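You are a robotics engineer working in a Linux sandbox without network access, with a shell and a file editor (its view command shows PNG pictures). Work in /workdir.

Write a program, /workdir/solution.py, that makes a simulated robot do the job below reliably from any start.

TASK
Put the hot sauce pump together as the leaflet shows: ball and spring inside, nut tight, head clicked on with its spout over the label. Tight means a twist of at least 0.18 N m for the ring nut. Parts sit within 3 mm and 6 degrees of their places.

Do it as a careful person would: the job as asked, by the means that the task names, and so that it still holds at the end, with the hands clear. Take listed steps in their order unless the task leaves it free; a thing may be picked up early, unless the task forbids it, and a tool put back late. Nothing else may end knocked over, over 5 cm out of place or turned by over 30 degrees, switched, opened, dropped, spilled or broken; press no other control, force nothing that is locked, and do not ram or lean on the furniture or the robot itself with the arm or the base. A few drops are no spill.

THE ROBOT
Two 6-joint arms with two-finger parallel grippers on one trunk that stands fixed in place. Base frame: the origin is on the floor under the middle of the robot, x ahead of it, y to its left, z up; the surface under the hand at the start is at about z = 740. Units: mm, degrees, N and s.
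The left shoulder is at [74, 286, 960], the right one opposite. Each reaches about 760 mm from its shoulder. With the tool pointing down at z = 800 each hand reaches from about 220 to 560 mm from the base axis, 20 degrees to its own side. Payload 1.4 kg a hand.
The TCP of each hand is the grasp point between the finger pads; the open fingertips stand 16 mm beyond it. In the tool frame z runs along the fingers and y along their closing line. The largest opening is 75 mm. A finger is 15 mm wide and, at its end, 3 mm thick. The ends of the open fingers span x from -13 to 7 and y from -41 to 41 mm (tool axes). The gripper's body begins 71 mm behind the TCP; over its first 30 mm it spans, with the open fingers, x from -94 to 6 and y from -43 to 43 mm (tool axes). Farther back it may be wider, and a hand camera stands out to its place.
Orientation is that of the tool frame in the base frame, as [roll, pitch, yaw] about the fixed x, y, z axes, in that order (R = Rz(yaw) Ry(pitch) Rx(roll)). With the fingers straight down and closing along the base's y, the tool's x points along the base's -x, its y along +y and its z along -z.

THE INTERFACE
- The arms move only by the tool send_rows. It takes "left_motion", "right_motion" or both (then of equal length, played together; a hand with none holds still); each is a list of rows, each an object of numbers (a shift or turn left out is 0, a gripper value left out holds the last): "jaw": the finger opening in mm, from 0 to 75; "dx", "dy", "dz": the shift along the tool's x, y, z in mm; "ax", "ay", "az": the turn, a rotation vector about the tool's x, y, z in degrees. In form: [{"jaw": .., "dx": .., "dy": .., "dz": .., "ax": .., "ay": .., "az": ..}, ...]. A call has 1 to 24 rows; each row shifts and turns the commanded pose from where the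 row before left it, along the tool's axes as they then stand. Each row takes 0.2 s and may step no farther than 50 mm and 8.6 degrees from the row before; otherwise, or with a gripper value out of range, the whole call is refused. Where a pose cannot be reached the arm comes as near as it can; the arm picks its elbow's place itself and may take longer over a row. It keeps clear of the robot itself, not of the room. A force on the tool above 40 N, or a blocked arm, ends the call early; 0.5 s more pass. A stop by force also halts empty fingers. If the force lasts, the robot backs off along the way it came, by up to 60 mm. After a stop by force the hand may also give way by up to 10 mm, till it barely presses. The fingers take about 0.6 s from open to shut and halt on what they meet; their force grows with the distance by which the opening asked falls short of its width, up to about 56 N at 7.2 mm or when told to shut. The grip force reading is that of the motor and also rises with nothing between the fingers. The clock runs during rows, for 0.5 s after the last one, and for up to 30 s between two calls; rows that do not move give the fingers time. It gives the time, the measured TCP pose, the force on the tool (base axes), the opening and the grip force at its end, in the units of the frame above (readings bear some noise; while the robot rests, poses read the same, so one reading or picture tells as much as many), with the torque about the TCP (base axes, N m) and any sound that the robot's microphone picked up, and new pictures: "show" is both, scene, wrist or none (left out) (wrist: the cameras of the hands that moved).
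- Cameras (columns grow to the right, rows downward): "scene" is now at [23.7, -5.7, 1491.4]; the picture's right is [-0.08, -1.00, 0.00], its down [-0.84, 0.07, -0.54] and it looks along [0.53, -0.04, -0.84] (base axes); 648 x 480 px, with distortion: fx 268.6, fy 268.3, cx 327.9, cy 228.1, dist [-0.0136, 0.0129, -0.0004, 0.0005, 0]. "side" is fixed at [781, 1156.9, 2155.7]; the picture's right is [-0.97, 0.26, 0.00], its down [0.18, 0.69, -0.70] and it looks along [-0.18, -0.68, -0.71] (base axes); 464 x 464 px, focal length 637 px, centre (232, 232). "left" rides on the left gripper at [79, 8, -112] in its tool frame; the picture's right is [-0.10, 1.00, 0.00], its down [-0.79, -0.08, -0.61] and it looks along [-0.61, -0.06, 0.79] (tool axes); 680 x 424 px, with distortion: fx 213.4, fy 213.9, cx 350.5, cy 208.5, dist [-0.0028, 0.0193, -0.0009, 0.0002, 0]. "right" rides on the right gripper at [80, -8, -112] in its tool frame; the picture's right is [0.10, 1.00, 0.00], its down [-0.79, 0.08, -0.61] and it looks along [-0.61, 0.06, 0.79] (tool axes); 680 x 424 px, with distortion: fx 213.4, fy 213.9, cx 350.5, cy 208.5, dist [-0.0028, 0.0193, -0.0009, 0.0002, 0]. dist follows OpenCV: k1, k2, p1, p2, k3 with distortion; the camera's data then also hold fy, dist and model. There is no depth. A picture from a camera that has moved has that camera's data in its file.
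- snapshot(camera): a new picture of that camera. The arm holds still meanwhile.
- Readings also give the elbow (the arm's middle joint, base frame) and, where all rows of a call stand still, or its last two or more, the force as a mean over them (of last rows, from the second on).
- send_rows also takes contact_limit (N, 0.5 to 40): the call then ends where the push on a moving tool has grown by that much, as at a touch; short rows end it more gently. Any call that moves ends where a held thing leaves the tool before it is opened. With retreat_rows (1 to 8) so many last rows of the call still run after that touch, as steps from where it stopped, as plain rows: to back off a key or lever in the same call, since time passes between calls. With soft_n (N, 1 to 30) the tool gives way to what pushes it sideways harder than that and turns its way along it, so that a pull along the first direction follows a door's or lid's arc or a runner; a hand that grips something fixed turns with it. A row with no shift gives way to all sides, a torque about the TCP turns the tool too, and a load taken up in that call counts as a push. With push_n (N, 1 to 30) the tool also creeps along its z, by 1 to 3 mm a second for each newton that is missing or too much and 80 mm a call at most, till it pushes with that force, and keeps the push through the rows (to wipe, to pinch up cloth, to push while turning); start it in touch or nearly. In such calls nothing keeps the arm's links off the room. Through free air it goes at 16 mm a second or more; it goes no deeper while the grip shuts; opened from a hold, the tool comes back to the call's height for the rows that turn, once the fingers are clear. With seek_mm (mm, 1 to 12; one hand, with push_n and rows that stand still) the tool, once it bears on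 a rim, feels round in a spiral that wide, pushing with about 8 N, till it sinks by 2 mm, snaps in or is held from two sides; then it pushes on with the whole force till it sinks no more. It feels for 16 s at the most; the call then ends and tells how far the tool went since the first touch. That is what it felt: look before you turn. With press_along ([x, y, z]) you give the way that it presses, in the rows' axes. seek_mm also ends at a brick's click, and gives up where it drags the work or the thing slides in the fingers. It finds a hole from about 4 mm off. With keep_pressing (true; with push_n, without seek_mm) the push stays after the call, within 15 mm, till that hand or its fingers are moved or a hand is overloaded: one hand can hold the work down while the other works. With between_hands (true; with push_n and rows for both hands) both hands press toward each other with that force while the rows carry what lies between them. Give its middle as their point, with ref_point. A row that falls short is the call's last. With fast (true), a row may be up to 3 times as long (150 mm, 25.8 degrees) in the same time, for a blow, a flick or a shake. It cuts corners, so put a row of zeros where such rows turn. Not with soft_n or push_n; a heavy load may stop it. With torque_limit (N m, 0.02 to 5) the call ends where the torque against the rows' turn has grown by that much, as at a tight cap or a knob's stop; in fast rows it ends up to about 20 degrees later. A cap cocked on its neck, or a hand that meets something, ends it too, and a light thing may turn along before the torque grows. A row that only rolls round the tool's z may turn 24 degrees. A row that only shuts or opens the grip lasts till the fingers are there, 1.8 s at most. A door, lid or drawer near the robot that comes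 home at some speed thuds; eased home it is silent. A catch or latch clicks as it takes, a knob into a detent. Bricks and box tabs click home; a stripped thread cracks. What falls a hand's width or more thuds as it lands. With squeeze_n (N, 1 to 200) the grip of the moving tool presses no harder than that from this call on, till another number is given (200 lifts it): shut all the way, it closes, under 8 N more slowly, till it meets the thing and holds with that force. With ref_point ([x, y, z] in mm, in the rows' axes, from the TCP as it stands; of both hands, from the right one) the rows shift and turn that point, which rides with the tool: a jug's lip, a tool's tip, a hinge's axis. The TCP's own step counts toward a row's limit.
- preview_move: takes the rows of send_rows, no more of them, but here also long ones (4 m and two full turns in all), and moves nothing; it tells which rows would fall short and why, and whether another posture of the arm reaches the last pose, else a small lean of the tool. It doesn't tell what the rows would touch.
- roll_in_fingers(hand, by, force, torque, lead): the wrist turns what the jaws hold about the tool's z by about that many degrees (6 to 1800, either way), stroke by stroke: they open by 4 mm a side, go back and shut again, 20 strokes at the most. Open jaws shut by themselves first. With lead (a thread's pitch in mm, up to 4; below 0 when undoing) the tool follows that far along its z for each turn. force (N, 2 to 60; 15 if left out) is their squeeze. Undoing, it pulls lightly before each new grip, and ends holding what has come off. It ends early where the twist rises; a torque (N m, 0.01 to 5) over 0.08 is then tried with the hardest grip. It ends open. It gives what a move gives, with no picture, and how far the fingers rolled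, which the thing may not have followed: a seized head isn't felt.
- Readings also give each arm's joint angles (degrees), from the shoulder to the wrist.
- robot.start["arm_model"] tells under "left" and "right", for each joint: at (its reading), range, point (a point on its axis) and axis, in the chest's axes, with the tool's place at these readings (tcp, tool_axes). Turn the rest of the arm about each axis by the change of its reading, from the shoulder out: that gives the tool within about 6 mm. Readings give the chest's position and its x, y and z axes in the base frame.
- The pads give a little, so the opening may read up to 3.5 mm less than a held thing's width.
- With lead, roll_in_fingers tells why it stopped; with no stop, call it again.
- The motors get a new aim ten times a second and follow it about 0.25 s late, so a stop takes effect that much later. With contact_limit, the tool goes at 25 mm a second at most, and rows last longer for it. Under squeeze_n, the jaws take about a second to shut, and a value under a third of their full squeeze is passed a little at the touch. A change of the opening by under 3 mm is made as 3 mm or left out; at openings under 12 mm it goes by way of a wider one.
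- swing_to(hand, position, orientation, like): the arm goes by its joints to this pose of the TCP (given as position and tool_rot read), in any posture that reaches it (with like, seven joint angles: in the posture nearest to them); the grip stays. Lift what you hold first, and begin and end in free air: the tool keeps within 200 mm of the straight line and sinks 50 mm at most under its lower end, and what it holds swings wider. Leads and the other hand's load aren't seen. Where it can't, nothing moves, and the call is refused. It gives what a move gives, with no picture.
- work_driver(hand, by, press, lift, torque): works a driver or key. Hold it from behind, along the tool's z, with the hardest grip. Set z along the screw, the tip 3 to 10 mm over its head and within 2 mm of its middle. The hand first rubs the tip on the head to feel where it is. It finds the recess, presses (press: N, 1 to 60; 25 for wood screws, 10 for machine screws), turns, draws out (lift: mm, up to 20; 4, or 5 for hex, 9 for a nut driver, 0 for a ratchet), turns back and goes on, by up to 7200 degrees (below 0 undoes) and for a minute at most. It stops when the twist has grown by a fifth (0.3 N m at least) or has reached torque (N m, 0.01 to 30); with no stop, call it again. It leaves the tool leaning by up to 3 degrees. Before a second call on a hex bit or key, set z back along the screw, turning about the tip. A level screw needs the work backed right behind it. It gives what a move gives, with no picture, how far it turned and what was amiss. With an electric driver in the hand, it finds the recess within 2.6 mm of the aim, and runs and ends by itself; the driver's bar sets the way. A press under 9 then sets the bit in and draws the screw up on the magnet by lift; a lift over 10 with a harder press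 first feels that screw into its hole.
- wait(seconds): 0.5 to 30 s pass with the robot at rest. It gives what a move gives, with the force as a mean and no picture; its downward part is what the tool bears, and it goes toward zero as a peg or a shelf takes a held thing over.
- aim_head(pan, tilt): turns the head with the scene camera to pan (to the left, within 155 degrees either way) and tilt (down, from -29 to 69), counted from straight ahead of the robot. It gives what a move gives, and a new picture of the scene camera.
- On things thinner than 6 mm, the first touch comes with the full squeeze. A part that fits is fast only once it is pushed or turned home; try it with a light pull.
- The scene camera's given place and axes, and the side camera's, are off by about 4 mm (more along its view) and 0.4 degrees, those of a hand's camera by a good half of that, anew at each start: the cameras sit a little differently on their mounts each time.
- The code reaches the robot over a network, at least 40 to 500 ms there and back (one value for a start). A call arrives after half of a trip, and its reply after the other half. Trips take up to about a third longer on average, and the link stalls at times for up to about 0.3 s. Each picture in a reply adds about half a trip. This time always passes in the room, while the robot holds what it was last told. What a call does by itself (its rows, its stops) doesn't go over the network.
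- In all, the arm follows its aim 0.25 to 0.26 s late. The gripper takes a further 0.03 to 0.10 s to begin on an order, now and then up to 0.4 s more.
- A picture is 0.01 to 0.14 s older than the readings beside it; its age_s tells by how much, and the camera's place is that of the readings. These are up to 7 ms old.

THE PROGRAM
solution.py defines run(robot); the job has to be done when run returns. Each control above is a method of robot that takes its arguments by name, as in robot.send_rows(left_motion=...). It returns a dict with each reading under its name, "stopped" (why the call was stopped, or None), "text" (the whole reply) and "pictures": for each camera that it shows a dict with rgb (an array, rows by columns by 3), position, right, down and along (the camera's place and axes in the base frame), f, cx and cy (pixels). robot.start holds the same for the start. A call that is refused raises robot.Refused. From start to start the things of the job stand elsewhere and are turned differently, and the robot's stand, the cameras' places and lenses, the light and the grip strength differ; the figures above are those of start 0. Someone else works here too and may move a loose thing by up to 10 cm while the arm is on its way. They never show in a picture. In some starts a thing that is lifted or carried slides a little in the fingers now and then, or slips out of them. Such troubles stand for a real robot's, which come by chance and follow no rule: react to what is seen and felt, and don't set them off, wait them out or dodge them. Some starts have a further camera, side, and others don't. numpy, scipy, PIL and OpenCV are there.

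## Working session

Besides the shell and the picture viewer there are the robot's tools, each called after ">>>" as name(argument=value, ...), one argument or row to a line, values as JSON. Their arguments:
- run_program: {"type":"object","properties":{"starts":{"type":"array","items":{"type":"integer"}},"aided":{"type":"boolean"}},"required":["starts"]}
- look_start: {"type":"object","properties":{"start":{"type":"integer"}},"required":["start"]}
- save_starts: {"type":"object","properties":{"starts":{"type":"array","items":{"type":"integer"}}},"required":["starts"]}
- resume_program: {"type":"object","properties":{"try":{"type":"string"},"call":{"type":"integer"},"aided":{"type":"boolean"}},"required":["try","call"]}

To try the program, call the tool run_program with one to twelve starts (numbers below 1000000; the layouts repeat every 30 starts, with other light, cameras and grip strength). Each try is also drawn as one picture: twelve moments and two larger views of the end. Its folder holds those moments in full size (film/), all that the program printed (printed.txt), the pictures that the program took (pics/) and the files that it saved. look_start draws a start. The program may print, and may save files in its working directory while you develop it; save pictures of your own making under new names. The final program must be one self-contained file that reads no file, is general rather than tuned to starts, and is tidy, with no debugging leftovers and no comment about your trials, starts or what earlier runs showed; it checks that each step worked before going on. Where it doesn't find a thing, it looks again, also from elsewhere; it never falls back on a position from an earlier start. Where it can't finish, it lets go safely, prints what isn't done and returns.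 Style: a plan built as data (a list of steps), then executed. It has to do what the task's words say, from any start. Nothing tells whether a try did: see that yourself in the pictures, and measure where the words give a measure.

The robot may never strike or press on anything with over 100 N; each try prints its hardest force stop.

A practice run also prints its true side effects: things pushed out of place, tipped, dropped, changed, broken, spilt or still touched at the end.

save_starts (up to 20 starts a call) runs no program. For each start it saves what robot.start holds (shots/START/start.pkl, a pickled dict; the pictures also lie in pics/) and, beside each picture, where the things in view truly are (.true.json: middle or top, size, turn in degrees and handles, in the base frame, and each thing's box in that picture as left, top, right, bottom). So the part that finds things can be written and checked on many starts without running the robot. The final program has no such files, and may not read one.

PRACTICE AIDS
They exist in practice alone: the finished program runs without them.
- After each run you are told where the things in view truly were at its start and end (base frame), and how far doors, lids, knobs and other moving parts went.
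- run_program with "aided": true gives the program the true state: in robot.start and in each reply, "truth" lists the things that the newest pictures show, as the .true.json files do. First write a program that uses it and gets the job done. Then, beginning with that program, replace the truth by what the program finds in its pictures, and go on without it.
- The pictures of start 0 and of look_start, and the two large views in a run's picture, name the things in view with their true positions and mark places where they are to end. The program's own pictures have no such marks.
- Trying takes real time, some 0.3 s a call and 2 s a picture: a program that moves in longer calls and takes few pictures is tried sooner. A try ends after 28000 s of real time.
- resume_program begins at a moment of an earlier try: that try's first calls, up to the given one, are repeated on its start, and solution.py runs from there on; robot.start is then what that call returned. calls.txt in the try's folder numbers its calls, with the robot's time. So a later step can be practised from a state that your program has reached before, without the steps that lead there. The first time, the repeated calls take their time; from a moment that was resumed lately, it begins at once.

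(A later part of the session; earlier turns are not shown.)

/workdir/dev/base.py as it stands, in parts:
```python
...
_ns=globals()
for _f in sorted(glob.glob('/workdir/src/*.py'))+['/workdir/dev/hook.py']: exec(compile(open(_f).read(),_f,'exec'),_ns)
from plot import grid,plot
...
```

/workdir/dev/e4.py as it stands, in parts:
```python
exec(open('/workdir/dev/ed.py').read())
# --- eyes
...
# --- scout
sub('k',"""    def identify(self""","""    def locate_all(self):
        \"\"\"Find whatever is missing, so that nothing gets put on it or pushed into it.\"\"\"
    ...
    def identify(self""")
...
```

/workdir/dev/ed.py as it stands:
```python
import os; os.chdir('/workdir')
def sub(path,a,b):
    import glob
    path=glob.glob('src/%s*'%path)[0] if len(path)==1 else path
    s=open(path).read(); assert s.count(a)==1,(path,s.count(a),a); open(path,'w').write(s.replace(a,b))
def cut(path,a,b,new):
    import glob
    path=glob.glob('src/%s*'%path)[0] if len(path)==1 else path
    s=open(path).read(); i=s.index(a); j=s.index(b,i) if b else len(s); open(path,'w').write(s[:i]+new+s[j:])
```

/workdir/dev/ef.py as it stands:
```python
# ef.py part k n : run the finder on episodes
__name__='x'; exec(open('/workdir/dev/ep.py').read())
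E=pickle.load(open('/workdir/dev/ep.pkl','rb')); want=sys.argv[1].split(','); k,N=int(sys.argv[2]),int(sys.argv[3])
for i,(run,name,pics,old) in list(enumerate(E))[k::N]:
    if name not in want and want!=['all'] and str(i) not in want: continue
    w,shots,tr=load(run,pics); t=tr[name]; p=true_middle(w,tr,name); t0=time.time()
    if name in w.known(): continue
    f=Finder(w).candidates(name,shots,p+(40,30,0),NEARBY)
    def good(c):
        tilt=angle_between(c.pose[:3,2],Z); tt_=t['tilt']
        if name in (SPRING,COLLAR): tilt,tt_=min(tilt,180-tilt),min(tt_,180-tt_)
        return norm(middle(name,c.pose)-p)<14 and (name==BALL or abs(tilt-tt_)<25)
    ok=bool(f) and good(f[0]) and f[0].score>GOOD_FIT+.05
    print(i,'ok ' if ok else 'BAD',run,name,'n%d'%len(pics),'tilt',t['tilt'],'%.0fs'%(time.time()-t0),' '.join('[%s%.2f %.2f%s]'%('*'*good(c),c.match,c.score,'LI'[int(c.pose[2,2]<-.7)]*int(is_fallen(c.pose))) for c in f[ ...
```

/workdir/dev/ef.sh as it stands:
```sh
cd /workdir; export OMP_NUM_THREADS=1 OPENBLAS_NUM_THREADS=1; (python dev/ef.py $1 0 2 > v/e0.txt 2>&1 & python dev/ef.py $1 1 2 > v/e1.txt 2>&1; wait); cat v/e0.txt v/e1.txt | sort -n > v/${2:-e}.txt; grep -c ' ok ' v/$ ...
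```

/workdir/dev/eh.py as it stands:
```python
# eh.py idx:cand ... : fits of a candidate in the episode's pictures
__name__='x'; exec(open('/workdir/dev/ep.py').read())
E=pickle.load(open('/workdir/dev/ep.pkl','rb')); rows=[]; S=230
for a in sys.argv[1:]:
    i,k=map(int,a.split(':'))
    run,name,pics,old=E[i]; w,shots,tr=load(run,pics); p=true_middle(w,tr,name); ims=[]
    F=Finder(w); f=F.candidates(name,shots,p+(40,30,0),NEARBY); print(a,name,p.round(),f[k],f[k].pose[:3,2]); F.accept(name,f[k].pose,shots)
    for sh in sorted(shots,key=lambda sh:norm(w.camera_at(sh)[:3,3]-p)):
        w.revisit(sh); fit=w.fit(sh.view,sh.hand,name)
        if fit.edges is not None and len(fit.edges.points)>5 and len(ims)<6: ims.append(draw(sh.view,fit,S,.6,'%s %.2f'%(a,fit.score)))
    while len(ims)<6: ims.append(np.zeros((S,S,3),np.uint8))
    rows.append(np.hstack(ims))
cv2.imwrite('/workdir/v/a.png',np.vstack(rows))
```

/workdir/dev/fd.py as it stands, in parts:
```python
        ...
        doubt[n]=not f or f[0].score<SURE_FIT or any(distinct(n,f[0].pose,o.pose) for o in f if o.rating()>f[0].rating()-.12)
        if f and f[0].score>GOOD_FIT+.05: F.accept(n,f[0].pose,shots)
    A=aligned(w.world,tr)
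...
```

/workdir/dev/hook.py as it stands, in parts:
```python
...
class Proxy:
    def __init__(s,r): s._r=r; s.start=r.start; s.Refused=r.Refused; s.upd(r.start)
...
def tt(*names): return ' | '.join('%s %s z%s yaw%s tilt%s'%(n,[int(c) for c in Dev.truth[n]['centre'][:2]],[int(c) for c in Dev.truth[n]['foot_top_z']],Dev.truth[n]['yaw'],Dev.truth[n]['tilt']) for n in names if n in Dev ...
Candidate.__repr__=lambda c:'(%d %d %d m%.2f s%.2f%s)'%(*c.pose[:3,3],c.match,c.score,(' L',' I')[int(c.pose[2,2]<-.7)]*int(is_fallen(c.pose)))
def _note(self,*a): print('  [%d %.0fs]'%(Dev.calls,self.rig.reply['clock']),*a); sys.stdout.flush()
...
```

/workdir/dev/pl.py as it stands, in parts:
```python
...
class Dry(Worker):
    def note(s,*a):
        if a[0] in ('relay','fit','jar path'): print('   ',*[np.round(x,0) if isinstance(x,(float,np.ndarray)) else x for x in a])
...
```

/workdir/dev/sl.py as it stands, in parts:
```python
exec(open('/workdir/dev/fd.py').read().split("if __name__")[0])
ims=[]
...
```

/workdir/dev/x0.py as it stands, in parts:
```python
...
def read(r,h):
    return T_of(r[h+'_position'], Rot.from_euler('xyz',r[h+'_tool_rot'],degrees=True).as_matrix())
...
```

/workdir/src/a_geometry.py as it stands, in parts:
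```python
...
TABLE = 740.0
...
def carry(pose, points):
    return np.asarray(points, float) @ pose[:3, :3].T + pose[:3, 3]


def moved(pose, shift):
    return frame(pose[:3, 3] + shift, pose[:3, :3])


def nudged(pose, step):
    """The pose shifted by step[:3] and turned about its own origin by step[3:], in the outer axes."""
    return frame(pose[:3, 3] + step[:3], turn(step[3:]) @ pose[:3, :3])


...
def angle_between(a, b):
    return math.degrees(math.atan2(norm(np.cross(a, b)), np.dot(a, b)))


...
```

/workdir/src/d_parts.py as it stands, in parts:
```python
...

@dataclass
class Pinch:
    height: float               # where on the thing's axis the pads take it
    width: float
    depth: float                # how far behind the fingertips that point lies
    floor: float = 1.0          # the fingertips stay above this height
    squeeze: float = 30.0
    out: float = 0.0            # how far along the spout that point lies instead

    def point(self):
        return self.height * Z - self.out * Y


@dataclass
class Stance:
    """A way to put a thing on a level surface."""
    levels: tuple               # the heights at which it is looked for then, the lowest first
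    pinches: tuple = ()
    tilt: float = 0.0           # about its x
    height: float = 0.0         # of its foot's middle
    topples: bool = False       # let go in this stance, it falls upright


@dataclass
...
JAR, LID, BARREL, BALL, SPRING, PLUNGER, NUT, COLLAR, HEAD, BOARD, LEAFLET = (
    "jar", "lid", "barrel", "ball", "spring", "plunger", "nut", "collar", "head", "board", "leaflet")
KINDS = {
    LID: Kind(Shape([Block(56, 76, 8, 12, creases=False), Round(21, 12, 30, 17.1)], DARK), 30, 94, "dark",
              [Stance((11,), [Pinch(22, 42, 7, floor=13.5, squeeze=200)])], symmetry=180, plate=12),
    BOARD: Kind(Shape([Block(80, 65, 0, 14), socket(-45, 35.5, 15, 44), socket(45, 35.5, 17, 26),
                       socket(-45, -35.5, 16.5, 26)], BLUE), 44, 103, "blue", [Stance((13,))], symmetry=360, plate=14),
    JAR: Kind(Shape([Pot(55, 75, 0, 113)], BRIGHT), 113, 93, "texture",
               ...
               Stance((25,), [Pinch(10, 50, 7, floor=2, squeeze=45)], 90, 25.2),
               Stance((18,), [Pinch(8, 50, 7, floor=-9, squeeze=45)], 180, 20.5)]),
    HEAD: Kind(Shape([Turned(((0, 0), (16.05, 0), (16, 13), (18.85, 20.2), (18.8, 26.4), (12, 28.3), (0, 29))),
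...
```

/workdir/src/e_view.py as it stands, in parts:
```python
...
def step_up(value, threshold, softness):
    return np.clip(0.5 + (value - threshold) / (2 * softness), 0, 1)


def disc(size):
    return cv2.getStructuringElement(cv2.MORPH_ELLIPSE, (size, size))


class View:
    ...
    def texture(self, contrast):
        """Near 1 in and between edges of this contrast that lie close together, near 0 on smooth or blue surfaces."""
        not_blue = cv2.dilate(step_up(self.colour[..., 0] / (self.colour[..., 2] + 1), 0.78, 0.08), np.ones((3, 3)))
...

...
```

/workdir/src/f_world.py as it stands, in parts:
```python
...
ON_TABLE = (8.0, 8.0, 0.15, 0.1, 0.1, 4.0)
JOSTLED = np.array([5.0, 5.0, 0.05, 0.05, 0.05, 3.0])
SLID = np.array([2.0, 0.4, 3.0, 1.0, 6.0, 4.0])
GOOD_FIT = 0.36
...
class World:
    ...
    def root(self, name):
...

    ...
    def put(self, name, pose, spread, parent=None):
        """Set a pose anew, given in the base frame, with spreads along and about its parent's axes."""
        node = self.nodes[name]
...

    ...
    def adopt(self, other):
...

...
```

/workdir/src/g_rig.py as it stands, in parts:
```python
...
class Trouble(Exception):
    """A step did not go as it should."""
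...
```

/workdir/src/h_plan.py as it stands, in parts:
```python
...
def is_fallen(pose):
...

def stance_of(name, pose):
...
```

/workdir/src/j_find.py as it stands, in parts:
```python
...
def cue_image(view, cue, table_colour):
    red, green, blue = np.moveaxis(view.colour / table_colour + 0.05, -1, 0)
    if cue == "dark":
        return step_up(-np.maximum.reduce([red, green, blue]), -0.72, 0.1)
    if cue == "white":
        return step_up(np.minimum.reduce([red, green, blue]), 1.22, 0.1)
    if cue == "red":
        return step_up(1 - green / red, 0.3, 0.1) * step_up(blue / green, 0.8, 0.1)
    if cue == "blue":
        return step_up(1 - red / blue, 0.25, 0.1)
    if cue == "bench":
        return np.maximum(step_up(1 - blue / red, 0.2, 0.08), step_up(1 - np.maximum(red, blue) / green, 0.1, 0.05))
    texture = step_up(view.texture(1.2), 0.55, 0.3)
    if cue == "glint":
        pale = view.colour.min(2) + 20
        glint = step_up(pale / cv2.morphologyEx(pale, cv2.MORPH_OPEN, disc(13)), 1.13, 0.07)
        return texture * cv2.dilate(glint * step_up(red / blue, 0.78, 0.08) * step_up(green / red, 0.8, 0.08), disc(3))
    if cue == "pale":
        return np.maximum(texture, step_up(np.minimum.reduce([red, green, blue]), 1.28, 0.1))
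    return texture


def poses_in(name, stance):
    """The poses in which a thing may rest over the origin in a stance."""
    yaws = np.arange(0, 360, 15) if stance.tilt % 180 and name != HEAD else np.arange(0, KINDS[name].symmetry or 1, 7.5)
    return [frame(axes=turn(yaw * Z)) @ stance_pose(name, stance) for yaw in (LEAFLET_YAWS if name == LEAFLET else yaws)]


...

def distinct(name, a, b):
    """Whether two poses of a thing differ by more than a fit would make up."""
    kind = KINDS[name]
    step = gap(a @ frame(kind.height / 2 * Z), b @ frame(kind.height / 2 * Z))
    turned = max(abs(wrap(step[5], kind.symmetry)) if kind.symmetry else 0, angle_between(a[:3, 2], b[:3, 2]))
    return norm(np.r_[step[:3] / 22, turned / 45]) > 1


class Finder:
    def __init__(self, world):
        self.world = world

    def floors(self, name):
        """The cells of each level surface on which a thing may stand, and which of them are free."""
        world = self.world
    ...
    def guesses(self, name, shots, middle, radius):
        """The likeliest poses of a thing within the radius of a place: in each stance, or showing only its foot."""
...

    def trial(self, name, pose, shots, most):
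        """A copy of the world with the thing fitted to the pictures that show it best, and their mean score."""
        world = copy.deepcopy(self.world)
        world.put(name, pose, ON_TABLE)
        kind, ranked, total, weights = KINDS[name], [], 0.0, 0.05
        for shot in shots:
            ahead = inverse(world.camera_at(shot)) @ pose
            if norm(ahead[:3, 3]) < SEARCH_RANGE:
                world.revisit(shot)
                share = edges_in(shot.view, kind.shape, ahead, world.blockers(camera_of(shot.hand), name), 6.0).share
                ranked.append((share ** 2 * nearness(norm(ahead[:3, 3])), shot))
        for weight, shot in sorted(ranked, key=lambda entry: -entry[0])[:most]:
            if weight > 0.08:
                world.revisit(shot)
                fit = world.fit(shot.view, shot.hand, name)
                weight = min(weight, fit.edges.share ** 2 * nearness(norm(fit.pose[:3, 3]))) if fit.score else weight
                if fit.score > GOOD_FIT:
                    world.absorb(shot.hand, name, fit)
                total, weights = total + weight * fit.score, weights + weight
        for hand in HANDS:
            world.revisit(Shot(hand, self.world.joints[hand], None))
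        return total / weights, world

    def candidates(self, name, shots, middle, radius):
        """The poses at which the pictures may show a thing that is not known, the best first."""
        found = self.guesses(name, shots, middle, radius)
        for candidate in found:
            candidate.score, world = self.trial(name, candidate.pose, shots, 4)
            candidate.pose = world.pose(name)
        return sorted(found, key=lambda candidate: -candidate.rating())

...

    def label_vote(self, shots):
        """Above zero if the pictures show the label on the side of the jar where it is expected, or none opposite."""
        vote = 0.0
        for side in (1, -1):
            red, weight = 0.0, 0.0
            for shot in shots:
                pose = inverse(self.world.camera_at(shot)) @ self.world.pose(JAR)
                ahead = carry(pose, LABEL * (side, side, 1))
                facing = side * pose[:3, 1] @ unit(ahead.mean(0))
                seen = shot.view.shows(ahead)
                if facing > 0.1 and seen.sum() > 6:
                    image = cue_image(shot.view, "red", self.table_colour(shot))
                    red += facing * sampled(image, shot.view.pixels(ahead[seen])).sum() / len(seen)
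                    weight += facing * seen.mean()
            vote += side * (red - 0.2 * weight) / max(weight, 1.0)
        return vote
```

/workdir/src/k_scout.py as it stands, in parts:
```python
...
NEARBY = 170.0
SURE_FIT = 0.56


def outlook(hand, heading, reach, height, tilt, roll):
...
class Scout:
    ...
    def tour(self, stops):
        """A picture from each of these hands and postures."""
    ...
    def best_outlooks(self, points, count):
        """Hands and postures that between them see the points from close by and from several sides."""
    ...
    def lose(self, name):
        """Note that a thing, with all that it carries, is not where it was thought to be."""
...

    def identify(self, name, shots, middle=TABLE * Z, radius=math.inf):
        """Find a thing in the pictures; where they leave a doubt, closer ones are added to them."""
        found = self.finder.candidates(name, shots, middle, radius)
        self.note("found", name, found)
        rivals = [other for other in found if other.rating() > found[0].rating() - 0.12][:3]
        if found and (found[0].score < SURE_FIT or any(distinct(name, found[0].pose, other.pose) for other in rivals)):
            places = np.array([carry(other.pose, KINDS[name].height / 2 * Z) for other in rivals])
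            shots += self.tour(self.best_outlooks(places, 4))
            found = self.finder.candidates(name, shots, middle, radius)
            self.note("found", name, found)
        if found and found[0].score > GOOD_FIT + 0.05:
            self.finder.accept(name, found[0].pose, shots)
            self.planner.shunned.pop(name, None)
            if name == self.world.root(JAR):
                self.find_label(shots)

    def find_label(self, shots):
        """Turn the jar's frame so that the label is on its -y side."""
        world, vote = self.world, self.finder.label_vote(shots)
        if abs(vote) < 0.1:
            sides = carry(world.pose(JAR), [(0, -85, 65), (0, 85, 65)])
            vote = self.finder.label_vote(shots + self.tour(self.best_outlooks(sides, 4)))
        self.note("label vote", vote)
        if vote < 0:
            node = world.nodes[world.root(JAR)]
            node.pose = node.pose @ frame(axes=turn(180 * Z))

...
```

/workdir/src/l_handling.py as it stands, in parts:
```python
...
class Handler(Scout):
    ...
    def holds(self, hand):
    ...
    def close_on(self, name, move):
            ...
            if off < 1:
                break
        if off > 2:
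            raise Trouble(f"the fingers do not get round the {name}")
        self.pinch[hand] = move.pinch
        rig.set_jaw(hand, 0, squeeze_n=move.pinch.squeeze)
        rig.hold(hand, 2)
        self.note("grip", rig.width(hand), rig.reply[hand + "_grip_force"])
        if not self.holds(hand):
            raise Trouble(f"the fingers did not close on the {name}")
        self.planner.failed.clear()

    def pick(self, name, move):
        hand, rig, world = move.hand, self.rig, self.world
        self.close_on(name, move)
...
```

```bash
cd /workdir && grep -E "barrel|plunger| nut" v/f1.txt | cut -c1-100 > v/f1s.txt; grep -E " nut" v/f1s.txt | cut -c1-70; python - <<'P'
exec(open('/workdir/dev/ed.py').read())
cut('j','''    texture = step_up(view.texture''','''def poses_in''','''    texture, pale = step_up(view.texture(1.2), 0.55, 0.3), view.colour.min(2) + 20
    if cue == "glint":
        glint = step_up(pale / cv2.morphologyEx(pale, cv2.MORPH_OPEN, disc(13)), 1.13, 0.07)
        return texture * cv2.dilate(glint * step_up(red / blue, 0.78, 0.08) * step_up(green / red, 0.8, 0.08), disc(3))
    if cue == "pale":
        patch = step_up(pale / cv2.morphologyEx(pale, cv2.MORPH_OPEN, np.ones((55, 55))), 1.17, 0.07)
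        return np.maximum(texture, patch * cue_image(view, "white", table_colour))
    return texture


''')
P
bash dev/ef.sh barrel,plunger; grep " ok " v/e.txt | cut -c1-130;
```

```text
0       nut   [*0.68 0.69] [*0.68 0.49I] [*0.52 0.29L] [*0.50 0.25L] [
1       nut   [*0.57 0.71] [*0.57 0.46I] [*0.42 0.27L] [*0.44 0.23L] [
2       nut   [*0.86 0.74] [*0.86 0.54I] [*0.64 0.32L] [*0.67 0.28L] [
3       nut   [*0.77 0.72] [*0.77 0.52I] [*0.57 0.31L] [*0.60 0.26L] [
4       nut   [*0.85 0.74] [*0.85 0.52I] [*0.64 0.27L] [*0.63 0.25L] [
5       nut   [*0.87 0.72] [*0.87 0.52I] [*0.68 0.30L] [*0.66 0.29L] [
6       nut   [*0.80 0.76] [*0.80 0.56I] [*0.63 0.37L] [*0.60 0.34L] [
7       nut   [*0.76 0.74] [*0.76 0.57I] [*0.58 0.46L] [*0.60 0.42L] [
8       nut   [*0.88 0.70] [*0.88 0.49I] [*0.63 0.31L] [0.68 0.28L] [*
9       nut   [*0.88 0.68] [*0.88 0.49I] [*0.67 0.29L] [*0.68 0.24L] [
10       nut   [*0.57 0.81] [*0.57 0.54I] [*0.48 0.26L] [*0.43 0.24L] 
11       nut   [*0.86 0.73] [*0.86 0.52I] [*0.64 0.28L] [*0.67 0.21L] 
12       nut   [*0.80 0.73] [*0.80 0.56I] [*0.59 0.38L] [*0.62 0.37L] 
13       nut   [*0.71 0.75] [*0.71 0.53I] [*0.52 0.30L] [*0.50 0.30L] 
14       nut   [*0.55 0.71] [*0.55 0.54I] [0.53 0.33L] [*0.55 0.27L] [
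15       nut   [*0.83 0.72] [*0.83 0.53I] [*0.61 0.34L] [*0.62 0.32L] 
027:46       nut   [*0.84 0.73] [*0.84 0.54I] [*0.64 0.35L] [*0.63 0.2
027:48       nut   [*0.49 0.78] [*0.49 0.52I] [*0.42 0.34L] [*0.41 0.3
027:55       nut   [*0.86 0.74] [*0.86 0.54I] [*0.62 0.32L] [*0.62 0.3
029:50       nut   [*0.87 0.73] [*0.87 0.53I] [*0.67 0.30L] [*0.65 0.3
029:54       nut   [*0.84 0.67] [*0.84 0.46I] [*0.64 0.27L] [*0.64 0.2
029:89       nut   [*0.83 0.76] [*0.83 0.56I] [*0.64 0.37L] [*0.62 0.3
031:77       nut   [*0.80 0.71] [*0.80 0.52I] [*0.61 0.32L] [*0.63 0.2
031:79       nut   [*0.41 0.75] [*0.41 0.54I] [*0.42 0.23L] [*0.43 0.2
031:81       nut   [*0.70 0.71] [*0.70 0.46I] [*0.55 0.28L] [*0.55 0.2
031:82       nut   [*0.84 0.68] [*0.84 0.52I] [*0.64 0.33L] [*0.69 0.2
031:83       nut   [*0.83 0.76] [*0.83 0.55I] [*0.64 0.32L] [*0.65 0.3
031:86       nut   [*0.47 0.76] [*0.47 0.45I] [*0.40 0.32L] [*0.40 0.2
033:87       nut   [*0.80 0.70] [*0.80 0.53I] [*0.61 0.36L] [*0.60 0.3
033:88       nut   [*0.54 0.83] [*0.54 0.57I] [*0.44 0.34L] [*0.47 0.2
30
42 BAD 029:54 plunger n5 tilt 95 2s [0.71 0.44L] [*0.76 0.32L] [0.31 0.24] [0.31 0.23]
78 BAD 033:77 plunger n5 tilt 95 4s [*0.50 0.32L] [*0.53 0.30L] [0.42 0.23L] [0.52 0.18]
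43 ok  029:54 plunger n9 tilt 95 3s [*0.79 0.52L] [0.73 0.47L] [0.37 0.27] [0.36 0.27]
44 ok  029:89 plunger n5 tilt 95 3s [*0.70 0.56L] [*0.67 0.33L] [0.27 0.22] [0.23 0.19]
79 ok  033:77 plunger n5 tilt 95 3s [*0.65 0.55L] [*0.60 0.27L] [0.45 0.19L] [0.31 0.21]
80 ok  033:77 plunger n9 tilt 95 4s [*0.63 0.52L] [0.19 0.40] [*0.59 0.29L] [0.21 0.24]
81 ok  033:77 plunger n5 tilt 95 3s [*0.57 0.66L] [0.54 0.34L] [0.27 0.29] [0.28 0.24]
85 ok  033:77 barrel n5 tilt 87 6s [*0.73 0.75L] [0.73 0.32L] [0.53 0.29L] [0.55 0.18]
86 ok  033:77 barrel n5 tilt 87 4s [*0.63 0.71L] [0.61 0.32L] [0.45 0.31L] [0.43 0.20]
87 ok  033:77 barrel n9 tilt 87 4s [*0.61 0.71L] [0.59 0.30L] [*0.44 0.26L] [*0.45 0.17L]
102 ok  033:83 plunger n5 tilt 0 2s [*0.52 0.69] [0.43 0.29L] [0.39 0.28L] [0.36 0.27L]
103 ok  033:83 plunger n5 tilt 0 2s [*0.64 0.74] [0.58 0.33L] [0.52 0.34L] [0.50 0.30L]
104 ok  033:83 plunger n5 tilt 95 3s [*0.69 0.59L] [*0.60 0.34L] [0.44 0.38] [0.52 0.33L]
105 ok  033:83 plunger n9 tilt 95 3s [*0.63 0.60L] [*0.56 0.31L] [0.50 0.23L] [0.31 0.24]
109 ok  033:83 barrel n5 tilt 0 5s [*0.37 0.73] [0.41 0.21L] [0.42 0.17L] [0.29 0.19L]
110 ok  033:83 barrel n5 tilt 0 3s [*0.57 0.72] [0.28 0.19L] [0.28 0.17L] [0.24 0.14L]
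111 ok  033:83 barrel n5 tilt 87 3s [*0.79 0.77L] [0.76 0.30L] [0.61 0.16] [0.22 0.18]
128 ok  033:87 plunger n5 tilt 95 2s [*0.79 0.48L] [*0.66 0.30L] [0.53 0.22] [0.29 0.23]
129 ok  033:87 plunger n9 tilt 95 2s [*0.79 0.49L] [*0.67 0.29L] [0.55 0.17] [0.27 0.21]
133 ok  033:87 barrel n5 tilt 87 3s [*0.79 0.66L] [0.78 0.31L] [0.51 0.14] [0.44 0.11]
134 ok  033:87 barrel n9 tilt 87 4s [*0.78 0.69L] [*0.75 0.30L] [0.50 0.14] [0.48 0.09]
135 ok  033:87 barrel n5 tilt 87 3s [*0.80 0.70L] [0.79 0.32L] [0.32 0.17] [0.55 0.09]
136 ok  033:87 barrel n9 tilt 87 3s [*0.77 0.68L] [0.75 0.30L] [0.30 0.13] [0.28 0.12]
137 ok  033:87 barrel n5 tilt 87 3s [*0.75 0.53L] [*0.74 0.26L] [0.38 0.23] [0.33 0.21]
138 ok  033:87 barrel n9 tilt 87 5s [*0.75 0.62L] [0.72 0.36L] [0.49 0.16] [0.55 0.12]
157 ok  033:88 plunger n5 tilt 95 2s [*0.87 0.51L] [*0.77 0.30L] [0.20 0.15] [0.19 0.14]
158 ok  033:88 plunger n9 tilt 95 2s [*0.88 0.54L] [*0.78 0.31L] [0.22 0.17] [0.19 0.15]
159 ok  033:88 plunger n5 tilt 95 2s [*0.85 0.58L] [*0.74 0.34L] [0.22 0.18] [0.25 0.15]
160 ok  033:88 plunger n5 tilt 95 2s [*0.73 0.44L] [*0.63 0.31L] [0.58 0.14] [0.19 0.16]
161 ok  033:88 plunger n9 tilt 95 3s [*0.76 0.45L] [*0.65 0.31L] [0.64 0.15] [0.29 0.14]
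167 ok  033:88 barrel n5 tilt 87 3s [*0.80 0.65L] [*0.78 0.29L] [0.13 0.13] [0.20 0.08]
168 ok  033:88 barrel n9 tilt 87 3s [*0.83 0.65L] [0.80 0.32L] [0.21 0.08] [0.15 0.09]
```

```bash
cd /workdir && python - <<'P'
exec(open('/workdir/dev/ed.py').read())
sub('d','''    topples: bool = False       # let go in this stance, it falls upright
''','''    topples: bool = False       # let go in this stance, it falls upright
    handicap: float = 0.0       # the score that its fits lose by faint inner edges
''')
sub('d','''squeeze=45)], 180, 20.5)]),''','''squeeze=45)], 180, 20.5, handicap=0.09)]),''')
sub('f','''JOSTLED = ''','''PROPPED = (8.0, 8.0, 6.0, 7.0, 7.0, 4.0)
JOSTLED = ''')
cut('j','@dataclass\nclass Candidate','def distinct','''@dataclass
class Candidate:
    pose: np.ndarray
    match: float        # how well the slices show it
    score: float = 0.0  # how well its edges fit
    spread: tuple = ON_TABLE
    misled: int = 0     # how often the fingers have gone there in vain

    def rating(self):
        return self.score + 0.25 * self.match - 0.12 * self.misled - 0.08 * (self.spread is PROPPED)


''')
sub('j','''    def __init__(self, world):
        self.world = world

    def floors''','''    def __init__(self, world):
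        self.world = world
        self.misses = {name: [] for name in KINDS}      # the poses at which the fingers have not found each thing

    def floors''')
sub('j','''    def trial(self, name, pose, shots, most):''','''    def trial(self, name, pose, spread, shots, most):''')
sub('j','''        world.put(name, pose, ON_TABLE)
        kind, ranked''','''        world.put(name, pose, spread)
        kind, ranked''')
cut('j','    def candidates(','    def label_vote','''    def rated(self, name, guess, shots):
        score, world = self.trial(name, guess.pose, guess.spread, shots, 4)
        pose = world.pose(name)
        misled = sum(not distinct(name, pose, miss) for miss in self.misses[name])
        return replace(guess, pose=pose, score=score + stance_of(name, pose).handicap, misled=misled)

    def candidates(self, name, shots, middle, radius):
        """The poses at which the pictures may show a thing that is not known, the best first."""
        found = [self.rated(name, guess, shots) for guess in self.guesses(name, shots, middle, radius)]
        return sorted(found, key=Candidate.rating, reverse=True)

    def reconsidered(self, name, found, shots):
        """The best of some doubtful candidates, each tried again shifted, and propped up on something."""
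        variants = []
        for candidate, way in itertools.product(found, (X, Y, -X, -Y)):
            variants.append(replace(candidate, pose=moved(candidate.pose, 15 * way)))
            if name not in (BALL, JAR, BOARD):
                variants.append(replace(candidate, pose=nudged(candidate.pose, np.r_[9 * Z, 10 * way]), spread=PROPPED))
        return max(found + [self.rated(name, variant, shots) for variant in variants], key=Candidate.rating)

    def accept(self, name, candidate, shots):
        self.world.adopt(self.trial(name, candidate.pose, candidate.spread, shots, 12)[1])

''')
cut('k','    def identify(','    def find_label','''    def identify(self, name, shots, middle=TABLE * Z, radius=math.inf):
        """Find a thing in the pictures; where they leave a doubt, closer ones are added to them."""
        found = self.finder.candidates(name, shots, middle, radius)
        self.note("found", name, found)
        rivals = [other for other in found if other.rating() > found[0].rating() - 0.12][:3]
        if found and (found[0].score < SURE_FIT or any(distinct(name, found[0].pose, other.pose) for other in rivals)):
            places = np.array([carry(other.pose, KINDS[name].height / 2 * Z) for other in rivals])
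            shots += self.tour(self.best_outlooks(places, 4))
            found = self.finder.candidates(name, shots, middle, radius)
            self.note("found", name, found)
        if found:
            best = found[0] if found[0].score > SURE_FIT else self.finder.reconsidered(name, found[:3], shots)
            self.note("best", name, best)
            if best.rating() > LEAST_RATING:
                self.finder.accept(name, best, shots)
                self.planner.shunned.pop(name, None)
                if name == self.world.root(JAR):
                    self.find_label(shots)

''')
sub('k','SURE_FIT = 0.56\n','SURE_FIT = 0.56\nLEAST_RATING = 0.52\n')
sub('l','''        if not self.holds(hand):
            raise Trouble(f"the fingers did not close on the {name}")
''','''        if not self.holds(hand):
            if world.nodes[name].parent is None:
                self.finder.misses[name].append(world.pose(name))
                self.lose(name)
            raise Trouble(f"the fingers did not close on the {name}")
''')
sub('dev/ef.py','''    f=Finder(w).candidates(name,shots,p+(40,30,0),NEARBY)
''','''    F=Finder(w); f=F.candidates(name,shots,p+(40,30,0),NEARBY)
    if f and f[0].score<=SURE_FIT: f=[F.reconsidered(name,f[:3],shots)]+f
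''')
sub('dev/ef.py','f[0].score>GOOD_FIT+.05','f[0].rating()>LEAST_RATING')
sub('dev/ef.py',"'LI'[int(c.pose[2,2]<-.7)]*int(is_fallen(c.pose))","'LI'[int(c.pose[2,2]<-.7)]*int(is_fallen(c.pose))+('P%d'%angle_between(c.pose[:3,2],Z))*(c.spread is PROPPED)")
sub('dev/fd.py','if f and f[0].score>GOOD_FIT+.05: F.accept(n,f[0].pose,shots)','if f and f[0].rating()>LEAST_RATING: F.accept(n,f[0],shots)')
sub('dev/eh.py','F.accept(name,f[k].pose,shots)','F.accept(name,f[k],shots)')
sub('dev/eh.py','; print(a,name','; f=f+[F.reconsidered(name,f[:3],shots)]*(k<0); print(a,name')
sub('dev/hook.py',"(' L',' I')[int(c.pose[2,2]<-.7)]*int(is_fallen(c.pose))","(' L',' I')[int(c.pose[2,2]<-.7)]*int(is_fallen(c.pose))+(' P%d'%angle_between(c.pose[:3,2],Z))*(c.spread is PROPPED)")
P
time bash dev/ef.sh all; grep " ok " v/e.txt | grep "P[0-9]" | cut -c1-130
```

```text
166
0 BAD 026:31 nut n5 tilt 0 5s [0.49 0.91L] [0.49 0.48L] [0.48 0.37L] [0.34 0.33I]
1 BAD 026:31 nut n9 tilt 0 13s [0.42 0.38LP103] [0.43 0.21L] [0.29 0.22I] [0.42 0.19L]
51 BAD 031:82 head n5 tilt 0 3s [0.64 0.80] [0.48 0.44] [0.63 0.38I] [0.48 0.23I]
54 BAD 031:86 nut n5 tilt 0 9s [0.40 0.30L] [0.40 0.28L] [0.35 0.22I] [0.38 0.21L]
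55 BAD 031:86 nut n9 tilt 0 18s [0.25 0.24I] [0.25 0.24I] [0.25 0.22I] [0.45 0.14L]
56 BAD 032:82 head n5 tilt 0 3s [0.64 0.79] [0.48 0.44] [0.63 0.37I] [0.49 0.23I]
57 BAD 032:82 head n5 tilt 177 4s [0.58 0.81I] [0.45 0.81I] [0.41 0.48I] [0.39 0.46]
77 BAD 033:77 nut n9 tilt 164 11s [0.44 0.61IP149] [*0.49 0.41I] [0.49 0.34] [0.44 0.29I]
145 BAD 033:87 ball n5 tilt 0 0s [0.61 0.49] [0.61 0.46] [0.59 0.00]
146 BAD 033:87 ball n5 tilt 0 0s 
14 ok  026:37 lid n9 tilt 4 13s [*0.54 0.55P3] [*0.54 0.43] [0.50 0.29] [0.43 0.19]
71 ok  033:77 lid n5 tilt 10 10s [*0.69 0.64P10] [0.69 0.33] [0.50 0.23] [0.56 0.19]
72 ok  033:77 lid n9 tilt 10 12s [*0.68 0.65P9] [*0.68 0.26] [0.54 0.22] [0.53 0.21]
88 ok  033:77 spring n5 tilt 10 3s [*0.43 0.75P11] [0.43 0.49] [0.48 0.45L] [0.48 0.45L]
89 ok  033:77 spring n9 tilt 10 4s [*0.43 0.78P10] [0.46 0.42L] [0.46 0.40L] [0.43 0.34]
90 ok  033:77 spring n5 tilt 10 3s [*0.41 0.72P10] [0.41 0.45] [0.47 0.38L] [0.43 0.39L]
91 ok  033:77 spring n9 tilt 10 4s [*0.39 0.74P10] [0.39 0.47] [0.46 0.42L] [0.46 0.42L]
real	5m15.452s
user	10m18.620s
sys	0m1.715s
```

```bash
cd /workdir && python dev/eh.py 0:-1 1:-1 77:-1 72:-1 42:-1 115:-1
```

```text
0:-1 nut [313.  47. 880.] (384 10 765 m0.49 s0.91 L) [-0.98  0.22  0.  ]
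1:-1 nut [314.  47. 880.] (382 59 774 m0.42 s0.38 L P103) [ 0.95 -0.19 -0.24]
77:-1 nut [476. -55. 757.] (651 -104 771 m0.44 s0.61 I P149) [-0.45  0.25 -0.86]
72:-1 lid [556. -92. 767.] (558 -91 751 m0.68 s0.65 P9) [-0.14  0.1   0.99]
42:-1 plunger [ 437. -365.  751.] (448 -327 753 m0.76 s0.56 L) [-0.28 -0.96 -0.08]
115:-1 spring [ 489. -145.  765.] (489 -165 764 m0.74 s0.39 L) [-0.08  1.    0.  ]
```

View /workdir/v/a.png

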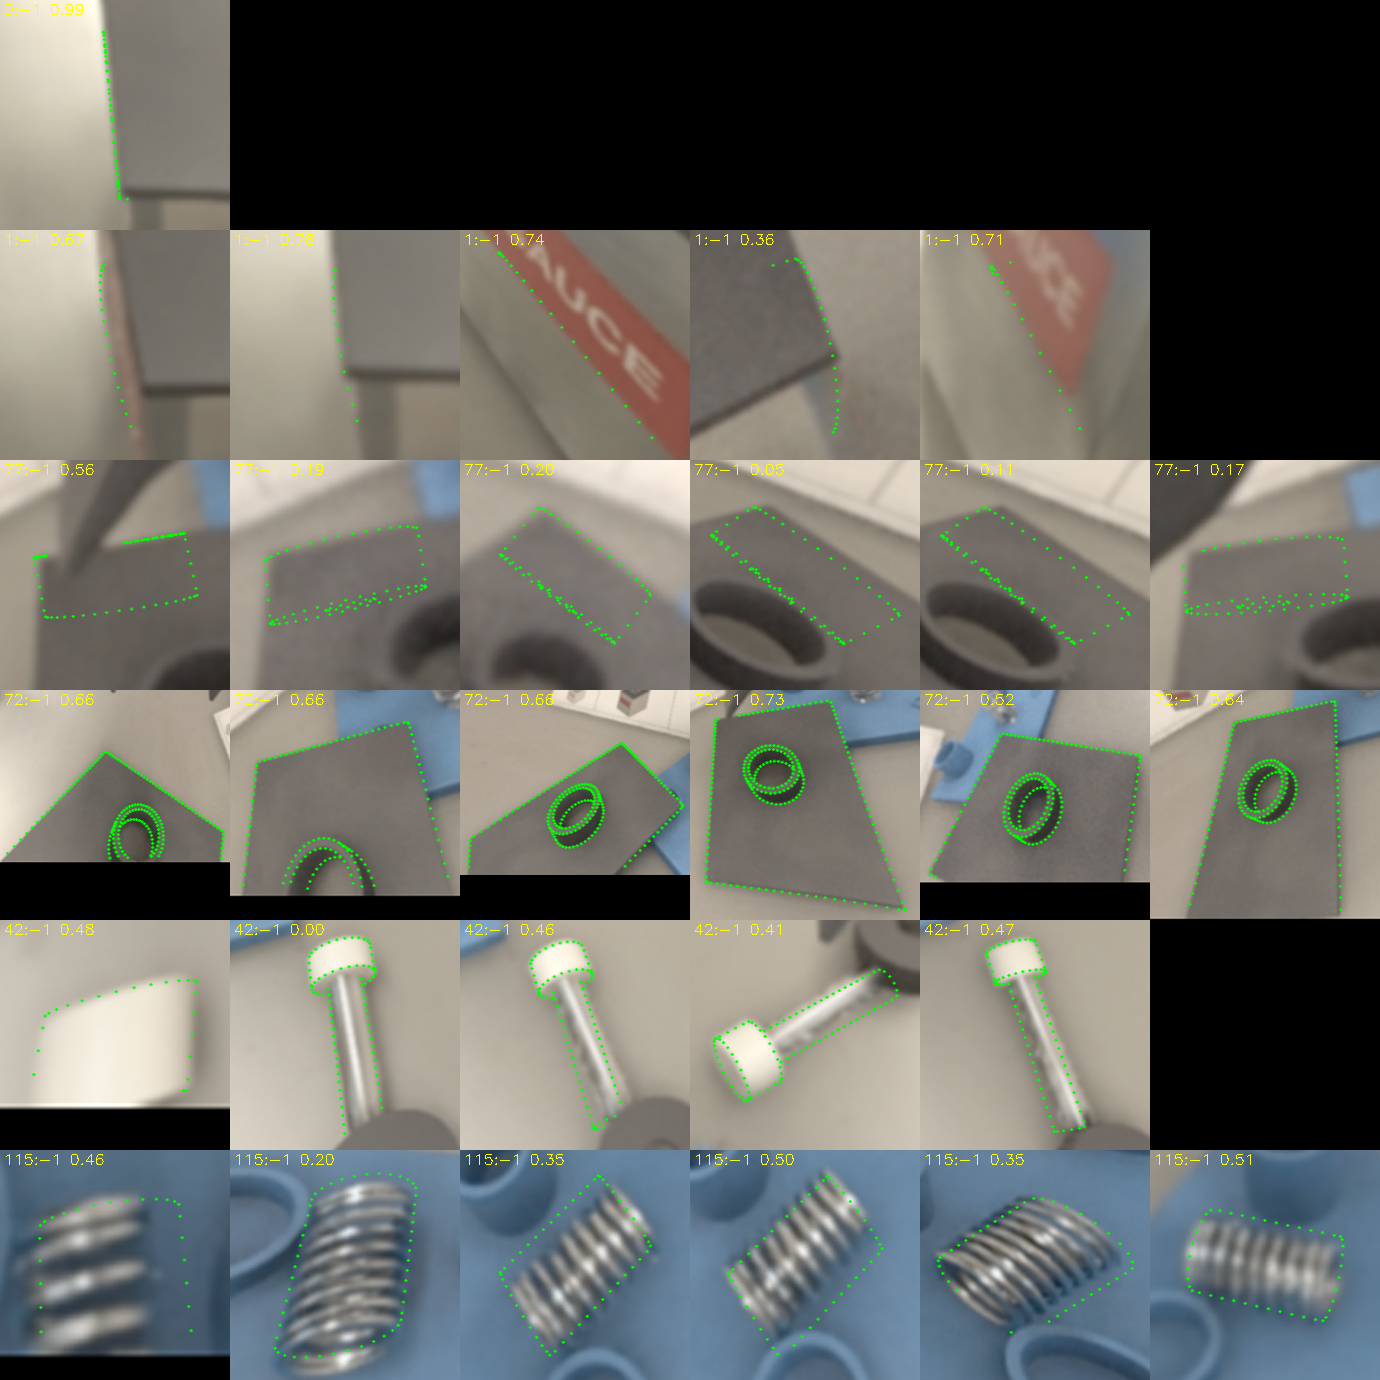

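```bash
cd /workdir && ls && wc -l src/*.py && cat build.sh && ls dev bak runs | head -150
```

```text
bak
build.sh
dev
pics
runs
shots
solution.py
src
start0
tab.py
v
    92 src/a_geometry.py
   260 src/b_solids.py
   132 src/c_kinematics.py
    93 src/d_parts.py
   205 src/e_view.py
   179 src/f_world.py
   140 src/g_rig.py
   392 src/h_plan.py
    70 src/i_eyes.py
   238 src/j_find.py
   177 src/k_scout.py
   251 src/l_handling.py
   287 src/m_assembly.py
    58 src/n_main.py
  2574 total
#!/bin/bash
# build.sh [dev files...]
cd /workdir; cat src/*.py "$@" > solution.py; python - <<'P'
s=open('/workdir/solution.py').read().rstrip('\n')+'\n'; open('/workdir/solution.py','w').write(s); compile(s,'solution.py','exec'); print(len(s.splitlines()),'lines')
P
bak:
01
02
03
04
05
06
07
08
09

dev:
ba.py
base.py
bl.py
bl2.py
bl3.py
bp.py
bp2.py
cal0.py
cfg.py
cr.py
crops.py
cs.py
d1.py
d2.py
d3.py
dims.py
dims2.py
drop.py
ds.py
ds_ball.pkl
ds_barrel.pkl
ds_collar.pkl
ds_head.pkl
ds_nut.pkl
ds_plunger.pkl
ds_spring.pkl
e4.py
ed.py
ef.py
ef.sh
eg.py
eh.py
ep.pkl
ep.py
err.pkl
errfit.py
fall.sh
fd.py
fingers.py
gl.py
h1.py
hc.py
hc2.py
hc3.py
hd.py
hook.py
hook2.py
ht.py
ih.py
jar1.py
kinfit.py
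lg.sh
lib.py
look.py
m1.py
m2.py
mc.pkl
mc.py
mc2.py
mc3.py
mcbad.pkl
meas.py
meas2.py
mos.py
ov.py
pall.sh
pd.py
pl.py
plot.py
q1.py
r.py
res.sh
rp.py
s1.py
s2.py
sl.py
sm.sh
spr.py
stiff.py
sv.py
t1.py
top.py
tp.py
tr.py
tv.py
why.py
wy.py
x0.py
x1.py
x2.py
zo.py

runs:
002_start1
004_start1
005_start1
006_start1
007_start2
007_start4
008_start4
009_start2
010_start4
011_start4
012_start4
013_start4
014_start4
015_start0
015_start1
015_start2
015_start3
016_start15
017_start10
017_start11
017_start12
017_start13
017_start14
017_start15
017_start4
017_start5
017_start6
017_start7
017_start8
017_start9
018_start4
019_start0
019_start4
020_start0
020_start4
021_start0
022_start0
023_start0
024_start0
025_start0
025_start1
025_start2
025_start4
026_start31
026_start32
```

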